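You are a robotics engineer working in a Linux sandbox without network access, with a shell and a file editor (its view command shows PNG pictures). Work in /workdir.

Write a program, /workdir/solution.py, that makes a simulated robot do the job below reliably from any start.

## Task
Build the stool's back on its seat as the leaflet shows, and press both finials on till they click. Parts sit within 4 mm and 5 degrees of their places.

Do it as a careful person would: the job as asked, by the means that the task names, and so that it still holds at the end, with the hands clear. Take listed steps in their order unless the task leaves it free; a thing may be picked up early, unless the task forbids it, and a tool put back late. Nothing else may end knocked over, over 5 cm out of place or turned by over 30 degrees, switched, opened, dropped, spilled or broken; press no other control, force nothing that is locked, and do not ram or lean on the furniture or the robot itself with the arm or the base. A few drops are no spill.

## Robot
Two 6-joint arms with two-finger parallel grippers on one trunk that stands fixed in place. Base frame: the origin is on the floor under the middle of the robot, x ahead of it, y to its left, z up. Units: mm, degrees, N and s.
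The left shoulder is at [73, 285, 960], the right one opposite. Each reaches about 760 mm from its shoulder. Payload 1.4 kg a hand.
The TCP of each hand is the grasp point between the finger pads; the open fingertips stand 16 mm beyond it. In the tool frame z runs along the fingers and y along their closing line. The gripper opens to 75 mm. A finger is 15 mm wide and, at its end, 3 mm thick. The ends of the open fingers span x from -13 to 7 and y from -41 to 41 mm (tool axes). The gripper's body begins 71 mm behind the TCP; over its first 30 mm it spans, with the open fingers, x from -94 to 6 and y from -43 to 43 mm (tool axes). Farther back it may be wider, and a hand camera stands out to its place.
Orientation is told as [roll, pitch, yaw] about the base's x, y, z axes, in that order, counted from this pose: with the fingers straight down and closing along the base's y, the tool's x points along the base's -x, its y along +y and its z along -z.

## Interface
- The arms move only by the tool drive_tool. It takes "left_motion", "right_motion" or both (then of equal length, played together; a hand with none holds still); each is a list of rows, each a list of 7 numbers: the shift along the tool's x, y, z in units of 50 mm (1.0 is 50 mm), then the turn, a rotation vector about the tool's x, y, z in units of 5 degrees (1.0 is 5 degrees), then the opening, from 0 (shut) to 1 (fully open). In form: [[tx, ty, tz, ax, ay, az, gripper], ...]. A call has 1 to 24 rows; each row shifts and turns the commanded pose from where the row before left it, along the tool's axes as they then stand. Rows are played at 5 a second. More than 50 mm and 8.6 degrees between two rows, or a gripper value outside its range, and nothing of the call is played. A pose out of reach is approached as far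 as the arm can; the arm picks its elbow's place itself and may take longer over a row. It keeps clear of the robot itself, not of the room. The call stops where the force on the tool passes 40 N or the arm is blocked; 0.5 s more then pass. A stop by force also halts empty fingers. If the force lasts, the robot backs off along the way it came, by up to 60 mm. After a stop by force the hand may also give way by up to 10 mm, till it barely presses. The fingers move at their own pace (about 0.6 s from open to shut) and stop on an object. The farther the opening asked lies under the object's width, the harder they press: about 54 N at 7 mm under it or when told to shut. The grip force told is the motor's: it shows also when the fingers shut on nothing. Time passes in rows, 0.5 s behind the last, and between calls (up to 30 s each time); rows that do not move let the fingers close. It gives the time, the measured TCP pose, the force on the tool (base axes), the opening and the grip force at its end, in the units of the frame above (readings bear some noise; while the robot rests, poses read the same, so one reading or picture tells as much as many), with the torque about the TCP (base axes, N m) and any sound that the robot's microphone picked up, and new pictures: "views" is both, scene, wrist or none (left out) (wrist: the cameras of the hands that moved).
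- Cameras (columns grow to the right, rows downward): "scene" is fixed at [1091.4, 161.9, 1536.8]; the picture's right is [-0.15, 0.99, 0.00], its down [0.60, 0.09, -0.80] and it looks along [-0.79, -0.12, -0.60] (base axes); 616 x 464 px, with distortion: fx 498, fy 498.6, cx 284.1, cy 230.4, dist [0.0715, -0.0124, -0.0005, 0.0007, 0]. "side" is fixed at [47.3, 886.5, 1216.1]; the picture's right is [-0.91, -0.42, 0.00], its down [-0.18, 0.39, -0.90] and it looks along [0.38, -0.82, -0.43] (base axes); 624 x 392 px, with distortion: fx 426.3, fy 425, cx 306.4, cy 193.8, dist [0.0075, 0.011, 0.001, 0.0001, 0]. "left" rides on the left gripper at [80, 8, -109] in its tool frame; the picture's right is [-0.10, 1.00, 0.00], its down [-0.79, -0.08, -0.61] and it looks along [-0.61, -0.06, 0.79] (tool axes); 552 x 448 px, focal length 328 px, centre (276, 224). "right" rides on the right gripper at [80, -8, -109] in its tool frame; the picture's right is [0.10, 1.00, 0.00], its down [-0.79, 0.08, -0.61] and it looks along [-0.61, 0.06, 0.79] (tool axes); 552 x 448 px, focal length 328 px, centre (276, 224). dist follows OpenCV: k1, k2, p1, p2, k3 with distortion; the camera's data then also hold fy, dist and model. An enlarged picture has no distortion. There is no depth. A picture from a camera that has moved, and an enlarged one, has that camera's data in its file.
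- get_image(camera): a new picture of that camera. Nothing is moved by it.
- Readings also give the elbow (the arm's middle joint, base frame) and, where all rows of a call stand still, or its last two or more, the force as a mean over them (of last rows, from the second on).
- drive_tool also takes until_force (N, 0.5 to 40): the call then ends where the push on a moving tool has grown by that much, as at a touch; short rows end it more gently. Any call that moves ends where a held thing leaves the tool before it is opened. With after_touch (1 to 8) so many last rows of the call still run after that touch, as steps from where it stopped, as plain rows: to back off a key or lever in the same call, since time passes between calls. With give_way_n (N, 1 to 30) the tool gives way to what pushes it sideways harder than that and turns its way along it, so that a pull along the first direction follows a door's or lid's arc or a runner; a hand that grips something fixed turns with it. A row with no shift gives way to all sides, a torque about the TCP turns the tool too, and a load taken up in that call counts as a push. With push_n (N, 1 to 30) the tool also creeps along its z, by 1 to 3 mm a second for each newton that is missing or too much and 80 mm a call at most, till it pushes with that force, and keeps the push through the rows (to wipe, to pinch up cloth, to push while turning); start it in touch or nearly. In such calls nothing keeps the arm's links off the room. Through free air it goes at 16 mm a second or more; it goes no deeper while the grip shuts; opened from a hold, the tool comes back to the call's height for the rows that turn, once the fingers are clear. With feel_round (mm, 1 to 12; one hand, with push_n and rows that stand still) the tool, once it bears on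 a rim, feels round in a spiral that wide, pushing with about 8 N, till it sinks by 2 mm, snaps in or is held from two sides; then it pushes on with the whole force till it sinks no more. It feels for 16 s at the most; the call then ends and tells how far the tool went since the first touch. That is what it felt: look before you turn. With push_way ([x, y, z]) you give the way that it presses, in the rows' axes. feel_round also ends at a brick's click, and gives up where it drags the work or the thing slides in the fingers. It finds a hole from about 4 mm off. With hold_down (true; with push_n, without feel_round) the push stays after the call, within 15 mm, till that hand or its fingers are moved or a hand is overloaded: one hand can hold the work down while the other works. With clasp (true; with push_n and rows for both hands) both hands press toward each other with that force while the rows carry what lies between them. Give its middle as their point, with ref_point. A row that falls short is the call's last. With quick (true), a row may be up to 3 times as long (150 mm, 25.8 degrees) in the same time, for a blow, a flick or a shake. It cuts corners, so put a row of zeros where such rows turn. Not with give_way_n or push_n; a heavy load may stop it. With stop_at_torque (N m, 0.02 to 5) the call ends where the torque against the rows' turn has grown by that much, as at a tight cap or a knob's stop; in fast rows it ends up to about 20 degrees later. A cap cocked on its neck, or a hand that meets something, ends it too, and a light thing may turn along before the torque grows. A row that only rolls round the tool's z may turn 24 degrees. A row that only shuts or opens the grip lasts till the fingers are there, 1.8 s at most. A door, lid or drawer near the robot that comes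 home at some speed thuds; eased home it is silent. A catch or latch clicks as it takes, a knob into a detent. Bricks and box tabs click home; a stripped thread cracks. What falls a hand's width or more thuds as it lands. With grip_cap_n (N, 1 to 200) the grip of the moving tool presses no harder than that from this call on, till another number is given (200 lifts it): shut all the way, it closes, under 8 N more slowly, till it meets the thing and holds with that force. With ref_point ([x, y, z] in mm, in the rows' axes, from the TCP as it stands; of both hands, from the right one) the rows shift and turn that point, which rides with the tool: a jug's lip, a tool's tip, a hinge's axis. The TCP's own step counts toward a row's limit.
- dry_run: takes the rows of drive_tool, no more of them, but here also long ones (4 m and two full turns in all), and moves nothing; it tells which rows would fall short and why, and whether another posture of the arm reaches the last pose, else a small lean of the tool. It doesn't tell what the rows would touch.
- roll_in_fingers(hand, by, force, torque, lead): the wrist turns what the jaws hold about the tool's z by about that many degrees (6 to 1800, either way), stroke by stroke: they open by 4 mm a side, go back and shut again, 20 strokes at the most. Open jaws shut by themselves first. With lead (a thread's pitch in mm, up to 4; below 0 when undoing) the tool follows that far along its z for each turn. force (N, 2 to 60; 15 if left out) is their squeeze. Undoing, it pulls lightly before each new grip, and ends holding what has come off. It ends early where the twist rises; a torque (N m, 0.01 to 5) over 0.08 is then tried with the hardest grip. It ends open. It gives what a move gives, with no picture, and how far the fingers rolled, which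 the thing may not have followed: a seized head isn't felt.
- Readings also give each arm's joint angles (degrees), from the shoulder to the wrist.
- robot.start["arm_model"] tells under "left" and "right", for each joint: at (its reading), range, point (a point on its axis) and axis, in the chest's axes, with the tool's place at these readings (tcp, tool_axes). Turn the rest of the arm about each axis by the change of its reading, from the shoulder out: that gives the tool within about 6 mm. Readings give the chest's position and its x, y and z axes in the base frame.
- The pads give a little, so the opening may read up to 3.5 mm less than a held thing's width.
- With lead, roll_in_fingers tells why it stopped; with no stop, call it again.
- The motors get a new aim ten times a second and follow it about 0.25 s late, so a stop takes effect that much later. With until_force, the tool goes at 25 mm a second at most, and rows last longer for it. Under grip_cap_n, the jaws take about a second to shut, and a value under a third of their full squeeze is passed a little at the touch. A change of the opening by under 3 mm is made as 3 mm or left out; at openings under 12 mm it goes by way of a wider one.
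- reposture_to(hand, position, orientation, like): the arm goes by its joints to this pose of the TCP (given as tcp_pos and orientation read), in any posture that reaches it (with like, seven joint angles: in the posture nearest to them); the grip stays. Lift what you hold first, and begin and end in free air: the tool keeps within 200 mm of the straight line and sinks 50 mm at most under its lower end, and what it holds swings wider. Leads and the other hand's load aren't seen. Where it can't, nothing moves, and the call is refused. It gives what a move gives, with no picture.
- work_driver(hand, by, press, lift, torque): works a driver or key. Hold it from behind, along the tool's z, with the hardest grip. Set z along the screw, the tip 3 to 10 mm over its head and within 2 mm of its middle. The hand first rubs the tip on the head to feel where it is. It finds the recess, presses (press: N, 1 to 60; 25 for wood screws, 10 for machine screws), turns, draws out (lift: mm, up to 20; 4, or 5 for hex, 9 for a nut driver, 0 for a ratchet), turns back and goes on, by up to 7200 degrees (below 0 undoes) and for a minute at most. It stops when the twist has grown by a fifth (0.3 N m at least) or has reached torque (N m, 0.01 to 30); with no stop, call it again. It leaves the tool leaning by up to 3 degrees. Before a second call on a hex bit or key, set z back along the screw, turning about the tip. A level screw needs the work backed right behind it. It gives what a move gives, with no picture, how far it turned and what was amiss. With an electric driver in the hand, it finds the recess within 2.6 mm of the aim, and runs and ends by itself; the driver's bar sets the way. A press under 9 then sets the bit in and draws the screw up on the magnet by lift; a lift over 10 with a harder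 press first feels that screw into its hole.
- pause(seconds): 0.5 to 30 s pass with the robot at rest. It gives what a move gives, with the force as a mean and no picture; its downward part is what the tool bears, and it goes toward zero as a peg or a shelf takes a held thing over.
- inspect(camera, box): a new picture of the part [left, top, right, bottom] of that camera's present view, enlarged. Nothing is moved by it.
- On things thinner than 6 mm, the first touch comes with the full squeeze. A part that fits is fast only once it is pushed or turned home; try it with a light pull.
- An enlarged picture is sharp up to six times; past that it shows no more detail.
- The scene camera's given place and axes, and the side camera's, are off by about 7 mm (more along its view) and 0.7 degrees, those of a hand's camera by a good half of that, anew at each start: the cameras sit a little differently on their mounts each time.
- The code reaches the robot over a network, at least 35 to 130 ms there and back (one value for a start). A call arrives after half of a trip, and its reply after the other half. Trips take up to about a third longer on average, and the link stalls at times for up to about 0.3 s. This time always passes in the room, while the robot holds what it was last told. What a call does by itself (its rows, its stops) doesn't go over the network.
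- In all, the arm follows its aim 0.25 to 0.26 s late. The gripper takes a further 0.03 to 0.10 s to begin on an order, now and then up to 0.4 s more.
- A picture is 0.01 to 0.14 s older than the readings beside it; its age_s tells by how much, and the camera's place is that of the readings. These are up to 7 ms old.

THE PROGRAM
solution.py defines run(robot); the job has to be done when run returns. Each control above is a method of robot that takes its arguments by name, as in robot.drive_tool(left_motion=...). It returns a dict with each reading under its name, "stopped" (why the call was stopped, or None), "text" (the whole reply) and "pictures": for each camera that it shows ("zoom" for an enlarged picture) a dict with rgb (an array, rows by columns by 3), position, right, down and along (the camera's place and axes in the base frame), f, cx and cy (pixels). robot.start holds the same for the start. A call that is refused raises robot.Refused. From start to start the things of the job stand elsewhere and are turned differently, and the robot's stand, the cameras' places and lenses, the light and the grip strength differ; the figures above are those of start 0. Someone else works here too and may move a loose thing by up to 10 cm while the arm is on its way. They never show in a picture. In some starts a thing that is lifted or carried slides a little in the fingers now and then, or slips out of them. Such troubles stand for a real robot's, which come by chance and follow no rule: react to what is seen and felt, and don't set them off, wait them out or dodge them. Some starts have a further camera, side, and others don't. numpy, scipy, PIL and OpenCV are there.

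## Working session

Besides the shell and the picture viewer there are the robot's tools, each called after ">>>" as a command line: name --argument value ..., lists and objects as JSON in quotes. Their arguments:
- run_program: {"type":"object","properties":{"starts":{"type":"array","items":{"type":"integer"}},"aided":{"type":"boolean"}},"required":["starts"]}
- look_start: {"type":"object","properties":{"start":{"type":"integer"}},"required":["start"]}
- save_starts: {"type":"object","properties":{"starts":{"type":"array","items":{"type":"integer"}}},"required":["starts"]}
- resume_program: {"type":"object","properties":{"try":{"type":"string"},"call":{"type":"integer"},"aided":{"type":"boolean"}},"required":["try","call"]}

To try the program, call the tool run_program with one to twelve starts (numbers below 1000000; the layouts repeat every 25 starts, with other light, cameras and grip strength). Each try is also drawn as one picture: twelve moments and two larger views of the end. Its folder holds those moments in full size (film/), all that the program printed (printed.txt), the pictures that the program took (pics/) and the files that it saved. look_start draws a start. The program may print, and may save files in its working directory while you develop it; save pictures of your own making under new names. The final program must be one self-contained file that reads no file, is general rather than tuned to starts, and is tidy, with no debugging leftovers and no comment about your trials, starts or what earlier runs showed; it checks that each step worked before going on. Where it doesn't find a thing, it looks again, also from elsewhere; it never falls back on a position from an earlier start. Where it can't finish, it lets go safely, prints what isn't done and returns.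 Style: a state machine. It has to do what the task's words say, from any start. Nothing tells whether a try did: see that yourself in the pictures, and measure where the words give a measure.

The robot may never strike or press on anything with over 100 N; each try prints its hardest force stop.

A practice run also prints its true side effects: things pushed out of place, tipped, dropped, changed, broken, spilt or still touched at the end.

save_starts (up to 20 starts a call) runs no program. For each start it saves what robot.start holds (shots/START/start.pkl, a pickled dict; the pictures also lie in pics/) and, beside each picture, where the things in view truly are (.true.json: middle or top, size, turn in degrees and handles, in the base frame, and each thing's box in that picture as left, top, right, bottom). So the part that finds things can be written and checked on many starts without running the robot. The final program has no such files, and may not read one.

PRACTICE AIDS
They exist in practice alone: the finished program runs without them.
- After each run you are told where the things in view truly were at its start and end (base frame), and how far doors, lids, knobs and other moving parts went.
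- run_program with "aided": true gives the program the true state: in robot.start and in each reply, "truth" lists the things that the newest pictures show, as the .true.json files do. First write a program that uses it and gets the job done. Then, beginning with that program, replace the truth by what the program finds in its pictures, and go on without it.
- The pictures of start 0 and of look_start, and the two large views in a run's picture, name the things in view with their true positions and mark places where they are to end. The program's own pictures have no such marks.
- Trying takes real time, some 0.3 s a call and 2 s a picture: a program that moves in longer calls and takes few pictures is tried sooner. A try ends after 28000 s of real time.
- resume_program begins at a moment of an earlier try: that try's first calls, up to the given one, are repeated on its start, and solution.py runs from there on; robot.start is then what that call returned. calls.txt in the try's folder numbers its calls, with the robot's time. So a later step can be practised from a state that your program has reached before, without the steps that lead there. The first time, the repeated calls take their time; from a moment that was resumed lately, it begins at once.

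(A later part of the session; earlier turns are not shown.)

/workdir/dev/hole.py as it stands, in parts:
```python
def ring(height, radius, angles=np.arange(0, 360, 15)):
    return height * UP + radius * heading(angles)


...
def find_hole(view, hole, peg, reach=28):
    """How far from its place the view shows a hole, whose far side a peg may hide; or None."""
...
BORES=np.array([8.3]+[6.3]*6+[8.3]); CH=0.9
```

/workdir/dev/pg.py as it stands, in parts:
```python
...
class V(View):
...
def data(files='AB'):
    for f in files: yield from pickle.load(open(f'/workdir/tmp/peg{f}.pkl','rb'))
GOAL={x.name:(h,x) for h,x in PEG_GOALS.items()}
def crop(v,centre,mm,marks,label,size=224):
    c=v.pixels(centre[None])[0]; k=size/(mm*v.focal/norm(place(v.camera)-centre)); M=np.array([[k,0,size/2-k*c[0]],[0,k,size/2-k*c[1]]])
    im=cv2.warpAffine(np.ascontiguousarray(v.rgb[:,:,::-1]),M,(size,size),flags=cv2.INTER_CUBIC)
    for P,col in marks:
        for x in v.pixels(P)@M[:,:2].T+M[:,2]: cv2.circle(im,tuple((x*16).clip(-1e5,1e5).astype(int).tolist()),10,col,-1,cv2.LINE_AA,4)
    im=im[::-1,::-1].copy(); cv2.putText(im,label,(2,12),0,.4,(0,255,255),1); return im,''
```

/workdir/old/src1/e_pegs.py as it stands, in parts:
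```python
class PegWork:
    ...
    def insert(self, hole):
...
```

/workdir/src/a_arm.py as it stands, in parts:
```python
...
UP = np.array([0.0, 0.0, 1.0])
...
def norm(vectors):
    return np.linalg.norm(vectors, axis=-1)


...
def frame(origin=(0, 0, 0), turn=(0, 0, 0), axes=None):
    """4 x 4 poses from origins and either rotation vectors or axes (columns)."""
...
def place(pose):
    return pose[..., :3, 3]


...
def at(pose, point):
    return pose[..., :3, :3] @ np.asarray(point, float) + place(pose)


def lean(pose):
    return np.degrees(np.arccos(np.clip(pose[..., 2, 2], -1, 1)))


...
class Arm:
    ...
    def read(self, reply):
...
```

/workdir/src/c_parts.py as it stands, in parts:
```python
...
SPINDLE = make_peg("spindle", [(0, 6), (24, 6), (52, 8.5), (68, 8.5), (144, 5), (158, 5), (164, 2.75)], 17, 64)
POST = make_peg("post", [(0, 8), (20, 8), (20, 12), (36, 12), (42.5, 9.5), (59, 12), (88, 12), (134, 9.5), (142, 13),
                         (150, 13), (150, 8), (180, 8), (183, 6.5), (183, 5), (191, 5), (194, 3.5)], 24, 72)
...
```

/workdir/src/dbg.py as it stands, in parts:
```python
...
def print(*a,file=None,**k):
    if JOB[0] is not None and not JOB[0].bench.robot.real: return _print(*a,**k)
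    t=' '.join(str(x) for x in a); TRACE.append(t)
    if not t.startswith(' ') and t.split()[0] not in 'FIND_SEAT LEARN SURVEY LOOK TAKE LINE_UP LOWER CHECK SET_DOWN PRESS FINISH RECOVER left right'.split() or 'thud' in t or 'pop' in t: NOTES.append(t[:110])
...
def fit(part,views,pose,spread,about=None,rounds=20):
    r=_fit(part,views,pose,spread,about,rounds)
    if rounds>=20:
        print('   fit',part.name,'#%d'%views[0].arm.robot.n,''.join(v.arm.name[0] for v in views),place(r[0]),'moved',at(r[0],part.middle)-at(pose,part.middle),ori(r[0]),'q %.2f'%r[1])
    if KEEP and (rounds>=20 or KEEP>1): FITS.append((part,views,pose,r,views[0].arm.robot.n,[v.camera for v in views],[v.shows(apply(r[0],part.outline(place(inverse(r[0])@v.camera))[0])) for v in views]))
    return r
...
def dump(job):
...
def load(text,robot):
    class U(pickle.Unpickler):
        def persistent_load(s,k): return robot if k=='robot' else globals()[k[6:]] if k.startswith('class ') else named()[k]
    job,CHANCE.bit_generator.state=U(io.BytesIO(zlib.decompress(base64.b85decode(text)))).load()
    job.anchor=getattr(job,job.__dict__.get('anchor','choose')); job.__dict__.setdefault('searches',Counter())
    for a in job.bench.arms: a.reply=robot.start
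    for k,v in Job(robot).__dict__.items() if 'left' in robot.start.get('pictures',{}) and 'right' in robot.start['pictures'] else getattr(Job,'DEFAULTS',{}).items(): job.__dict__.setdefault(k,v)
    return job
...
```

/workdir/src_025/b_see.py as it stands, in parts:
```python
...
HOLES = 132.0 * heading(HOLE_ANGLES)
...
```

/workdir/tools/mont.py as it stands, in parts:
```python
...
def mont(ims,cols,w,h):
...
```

View /workdir/tmp/a.png

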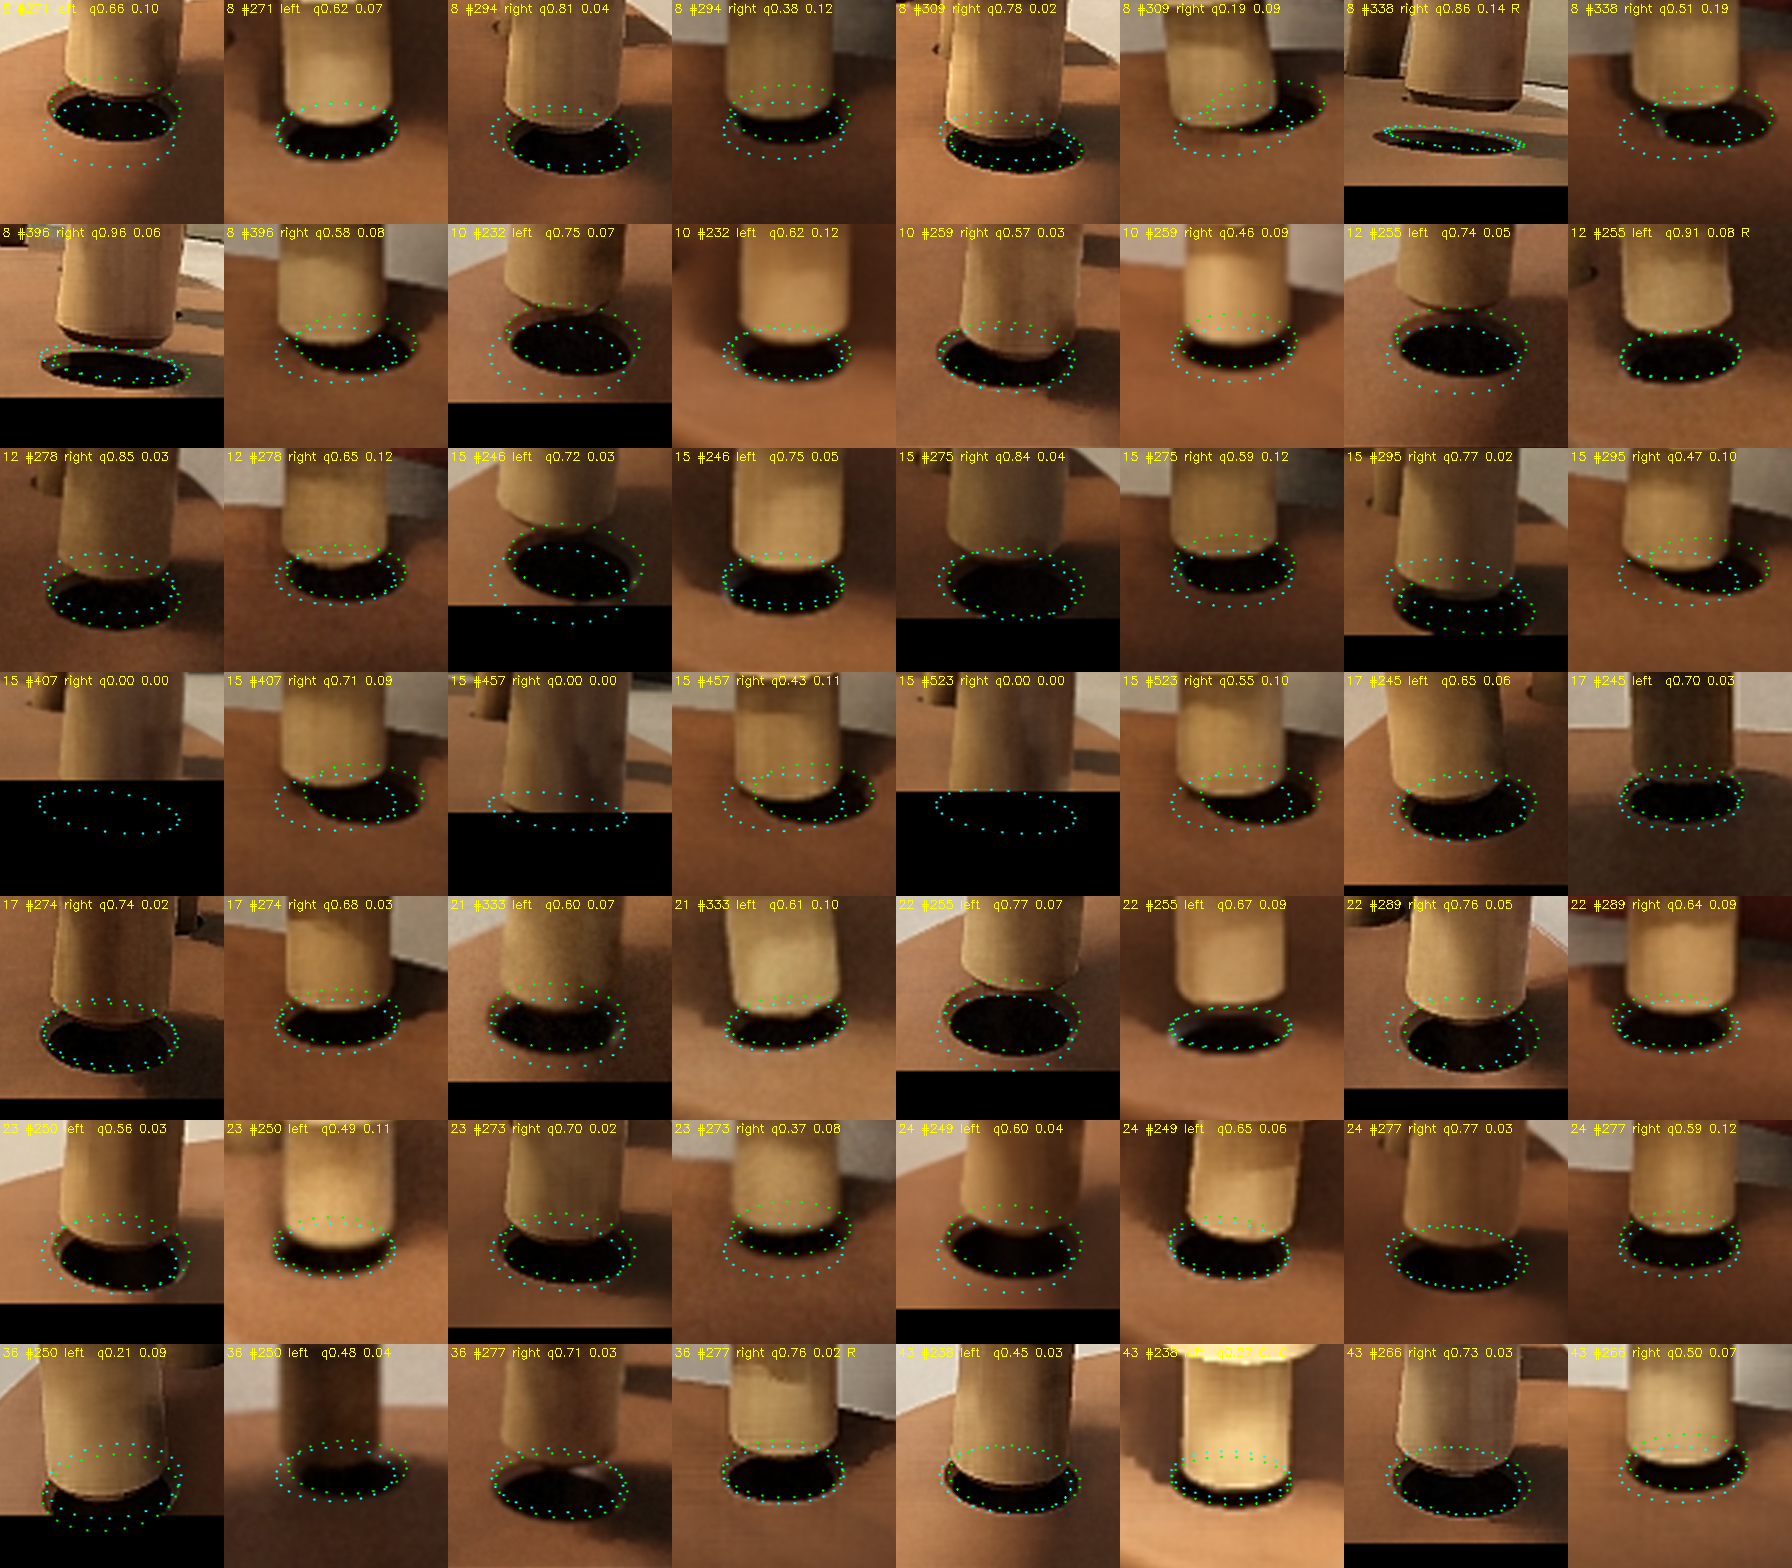

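```bash
cd /workdir && rm -f tmp/a.png; cat > dev/t52.py <<'E'
import sys; sys.path.insert(0,'/workdir/dev')
from pg import *
import copy
exec(open('dev/hole.py').read())
LOW={}
for p,top in((SPINDLE,80),(POST,90)):
    q=copy.copy(p); q.edges=p.edges[p.edges[:,0,2]<top]; LOW[p]=q
out=[]; ims=[]
for i,d in enumerate(data(sys.argv[1])):
    if d['state']!='line_up': continue
    h,goal=GOAL[d['goal']]; part=goal.part; Vs=[V(x) for x in d['views']]
    for j,v in enumerate(Vs):
        Q=(0,0); s=find_hole(v,h,d['pose'])
        if s is not None: v.correction=frame(-s)
        if part is SPINDLE and ((s is None and j==1) or (s is not None and norm(s)>3)):
            P=HOLES[h]+ring(0,BORES[h]+CH); ims.append(crop(v,HOLES[h]+3*UP,40,[(P,(0,255,0) if s is not None else (255,255,0))],'%s #%d q%.2f %.2f'%(d['run'][9:],d['n'],*Q)))
    T=[t for t in d['truth'] if part.name in t['name'] and t['centre'][2]>(850 if part is SPINDLE else 860)]; S=[t for t in d['truth'] if 'seat' in t['name']]
    tr=np.r_[np.array(T[0]['centre'])-S[0]['centre']+[7.5,0,-14],T[0]['tilt']] if T and S else np.full(4,np.nan)
    r={}
    for name,p,tint in(('whole',part,'pale'),('low',LOW[part],'pale'),('lowg',LOW[part],'glossy')):
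        p.tint=tint; r[name]=fit(p,Vs,d['pose'],np.array(d['spread'])*[2,1.2,2,2,3,1],d['about']); p.tint='pale'
    out.append(dict(run=d['run'],n=d['n'],part=part.name,h=h,truth=tr,old=d['fit'],sink=d.get('sink'),**r))
pickle.dump(out,open(f'tmp/r{sys.argv[1]}.pkl','wb')); pickle.dump(ims,open(f'tmp/i{sys.argv[1]}.pkl','wb'))
E
export OMP_NUM_THREADS=1; python dev/t52.py A & python dev/t52.py B; wait; cat > dev/t53.py <<'E'
import sys; sys.path.insert(0,'/workdir/dev')
from pg import *
R=sum((pickle.load(open(f'tmp/r{f}.pkl','rb')) for f in 'AB'),[]); ims=sum((pickle.load(open(f'tmp/i{f}.pkl','rb')) for f in 'AB'),[])
cv2.imwrite('tmp/a.png',mont(ims[:24],8,224,224))
for part,mid in(('spindle',82),('post',97)):
    for k in('old','whole','low','lowg'):
        X=[r for r in R if r['part']==part and np.isfinite(r['truth'][0])]
        e=np.array([np.r_[at(r[k][0],[0,0,mid]),lean(r[k][0])]-r['truth'] for r in X]); q=[r[k][1] for r in X]
        print(part,k,len(X),'mean',e.mean(0),'sd',*['%.2f'%x for x in e.std(0)],'n>2.5mm',(norm(e[:,:2])>2.5).sum(),'n>2deg',(abs(e[:,3])>2).sum(),'q',np.percentile(q,[2,10,50,90])*100)
for r in R:
    if r['sink'] and r['part']=='post': print(r['run'][9:],r['n'],*[place(r[k][0])-HOLES[r['h']] for k in('old','whole','low')],r['sink'][16:36])
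E
python dev/t53.py
```

```text
spindle old 173 mean [-0.6 -0.2  0.9 -0.3] sd 0.94 0.75 1.18 0.52 n>2.5mm 8 n>2deg 0 q [74.  77.4 82.5 85.9]
spindle whole 173 mean [-0.6  0.2  0.7 -0.1] sd 0.87 0.78 1.08 0.58 n>2.5mm 7 n>2deg 0 q [74.1 78.5 82.2 85.3]
spindle low 173 mean [-0.6  0.2  0.7 -0.1] sd 0.77 0.72 1.08 0.50 n>2.5mm 4 n>2deg 0 q [80.9 86.2 89.8 92.2]
spindle lowg 173 mean [-0.5  0.3  0.6 -0.1] sd 0.83 0.69 1.06 0.53 n>2.5mm 3 n>2deg 0 q [66.9 79.1 87.7 91.6]
post old 101 mean [-1.3 -0.9  1.6 -0.2] sd 2.87 1.53 1.26 1.09 n>2.5mm 48 n>2deg 4 q [48.1 57.3 65.8 75.2]
post whole 101 mean [0.2 0.2 1.1 0.3] sd 2.85 1.37 0.82 1.16 n>2.5mm 24 n>2deg 7 q [50.9 58.8 70.8 77.7]
post low 101 mean [0.3 0.5 1.3 0.6] sd 1.89 1.39 0.97 0.88 n>2.5mm 24 n>2deg 7 q [60.2 66.2 80.7 89.2]
post lowg 101 mean [0.3 0.5 1.1 0.7] sd 1.70 1.43 0.93 0.75 n>2.5mm 24 n>2deg 5 q [57.  70.5 83.  89.4]
8 271 [-0.1 -0.7  4.6] [-0.2 -0.   5. ] [-0.4 -0.1  5.1]  [-0.7  0.1 -0.1] tu
8 294 [ 0.4 -0.1  4.6] [-0.1  2.9  4.5] [-0.4  2.5  4.7]  [ 5.2 -0.3  8.7] tu
8 309 [0.5 1.  2.5] [4.7 4.4 1.2] [3.6 4.4 1.4]  [11.3  2.5 20.6] tu
8 338 [-0.7 -0.9  5.7] [3.6 2.1 5.2] [4.1 2.5 5.5]  [ 8.7  2.8 20.5] tu
8 396 [0.6 0.2 5.1] [2.  3.2 4. ] [2.3 3.3 4.4]  [ 8.2  3.1 20.2] tu
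10 232 [-1.4 -0.1  6.2] [-0.8  2.6  7. ] [-1.3  2.4  7.1]  [ 0.8 -0.9 -1.7] tu
10 259 [-0.1 -1.3  4.9] [ 0.2 -0.2  3.5] [ 0.1 -0.5  3.5]  [-0.4  0.5  1.9] tu
12 255 [0.2 1.2 7.1] [-1.   2.1  7.7] [-1.2  1.9  7.7]  [ 0.4 -1.  -0.5] tu
12 278 [-0.  -0.5  4.1] [1.2 1.2 4.9] [0.8 1.1 5. ]  [-1.  -1.  -0.1] tu
15 246 [-0.6  1.   6.3] [-2.3  3.8  7.5] [-1.2  3.6  8. ]  [-0.6 -1.8 -1. ] tu
15 275 [0.7 0.7 6.5] [0.5 2.5 5.7] [0.3 2.2 5.6]  [ 6.8 -0.3  9.6] tu
15 295 [0.9 0.6 5. ] [3.6 3.9 3.2] [3.1 3.8 3. ]  [12.7  3.2 21.6] tu
15 407 [ 0.7 -0.2  5.6] [4.5 2.4 4.2] [4.3 2.1 3.9]  [ 9.7  4.  19.7] tu
15 457 [ 0.2 -0.2  3.9] [4.  2.2 2.1] [4.3 1.8 1.6]  [10.1  4.  20.4] tu
15 523 [0.5 0.1 4.8] [3.9 2.5 2.5] [4.  2.3 2.4]  [ 9.4  3.4 20.2] tu
17 245 [0.6 0.9 5. ] [0.6 2.  4.2] [0.3 2.2 4.2]  [ 0.5 -0.9  1.4] tu
17 274 [-0.3 -0.4  5.6] [-0.3  0.6  5. ] [-1.1  0.6  5.3]  [ 0.1 -0.6  1.1] tu
21 333 [-0.8  0.2  5.5] [-0.3  0.5  5. ] [-0.9  0.1  5.1]  [-0.   0.4  0.8] tu
22 255 [ 0.3 -0.5  6.3] [-0.   0.1  7.1] [-0.4 -0.2  7.1]  [-0.3 -0.3 -0.2] tu
22 289 [-0.  -0.8  5.8] [-2.3  1.5  6. ] [-2.   1.4  6.1]  [ 0.6 -1.2  0. ] tu
23 250 [ 0.6 -0.2  5.1] [-1.2  0.9  4.7] [-2.2  0.6  4.8]  [ 0.7 -0.4 -0.7] tu
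23 273 [-0.9 -0.4  6.3] [-0.4  1.8  4.1] [-0.8  1.3  4.2]  [ 0.6 -0.   2.5] tu
24 249 [-0.6 -0.8  6.2] [-1.2 -0.2  5.7] [-1.4 -0.4  5.5]  [ 0.3 -0.6  0.8] tu
24 277 [-0.4 -0.3  5.5] [-1.   0.6  5.3] [-1.4  0.4  5.2]  [-0.4  0.3  0.5] tu
36 250 [-0.7  1.1  4.9] [-2.9  0.3  5.1] [-2.6  0.4  5.2]  [0.4 0.7 0.7] turn 
36 277 [-0.3  0.2  6.3] [-1.   1.   6.5] [-1.3  0.6  6.5]  [-0.1 -0.5  0.3] tu
43 238 [-0.5  0.1  1.7] [-1.2  1.5  3.1] [-1.3  0.9  2.9]  [ 0.1 -1.3 -0.5] tu
43 266 [-0.7  0.   5.2] [-0.4  1.9  4.5] [-0.8  1.5  4.7]  [-0.  -0.4  1.2] tu
44 242 [ 0.1 -0.2  6.9] [-0.5  1.   6.6] [-0.8  0.9  6.6]  [ 0.1 -1.   0.7] tu
44 268 [-0.2  0.   6.2] [0.8 0.3 4.7] [0.7 0.4 4.7]  [0.4 0.1 1.9] turn 
```

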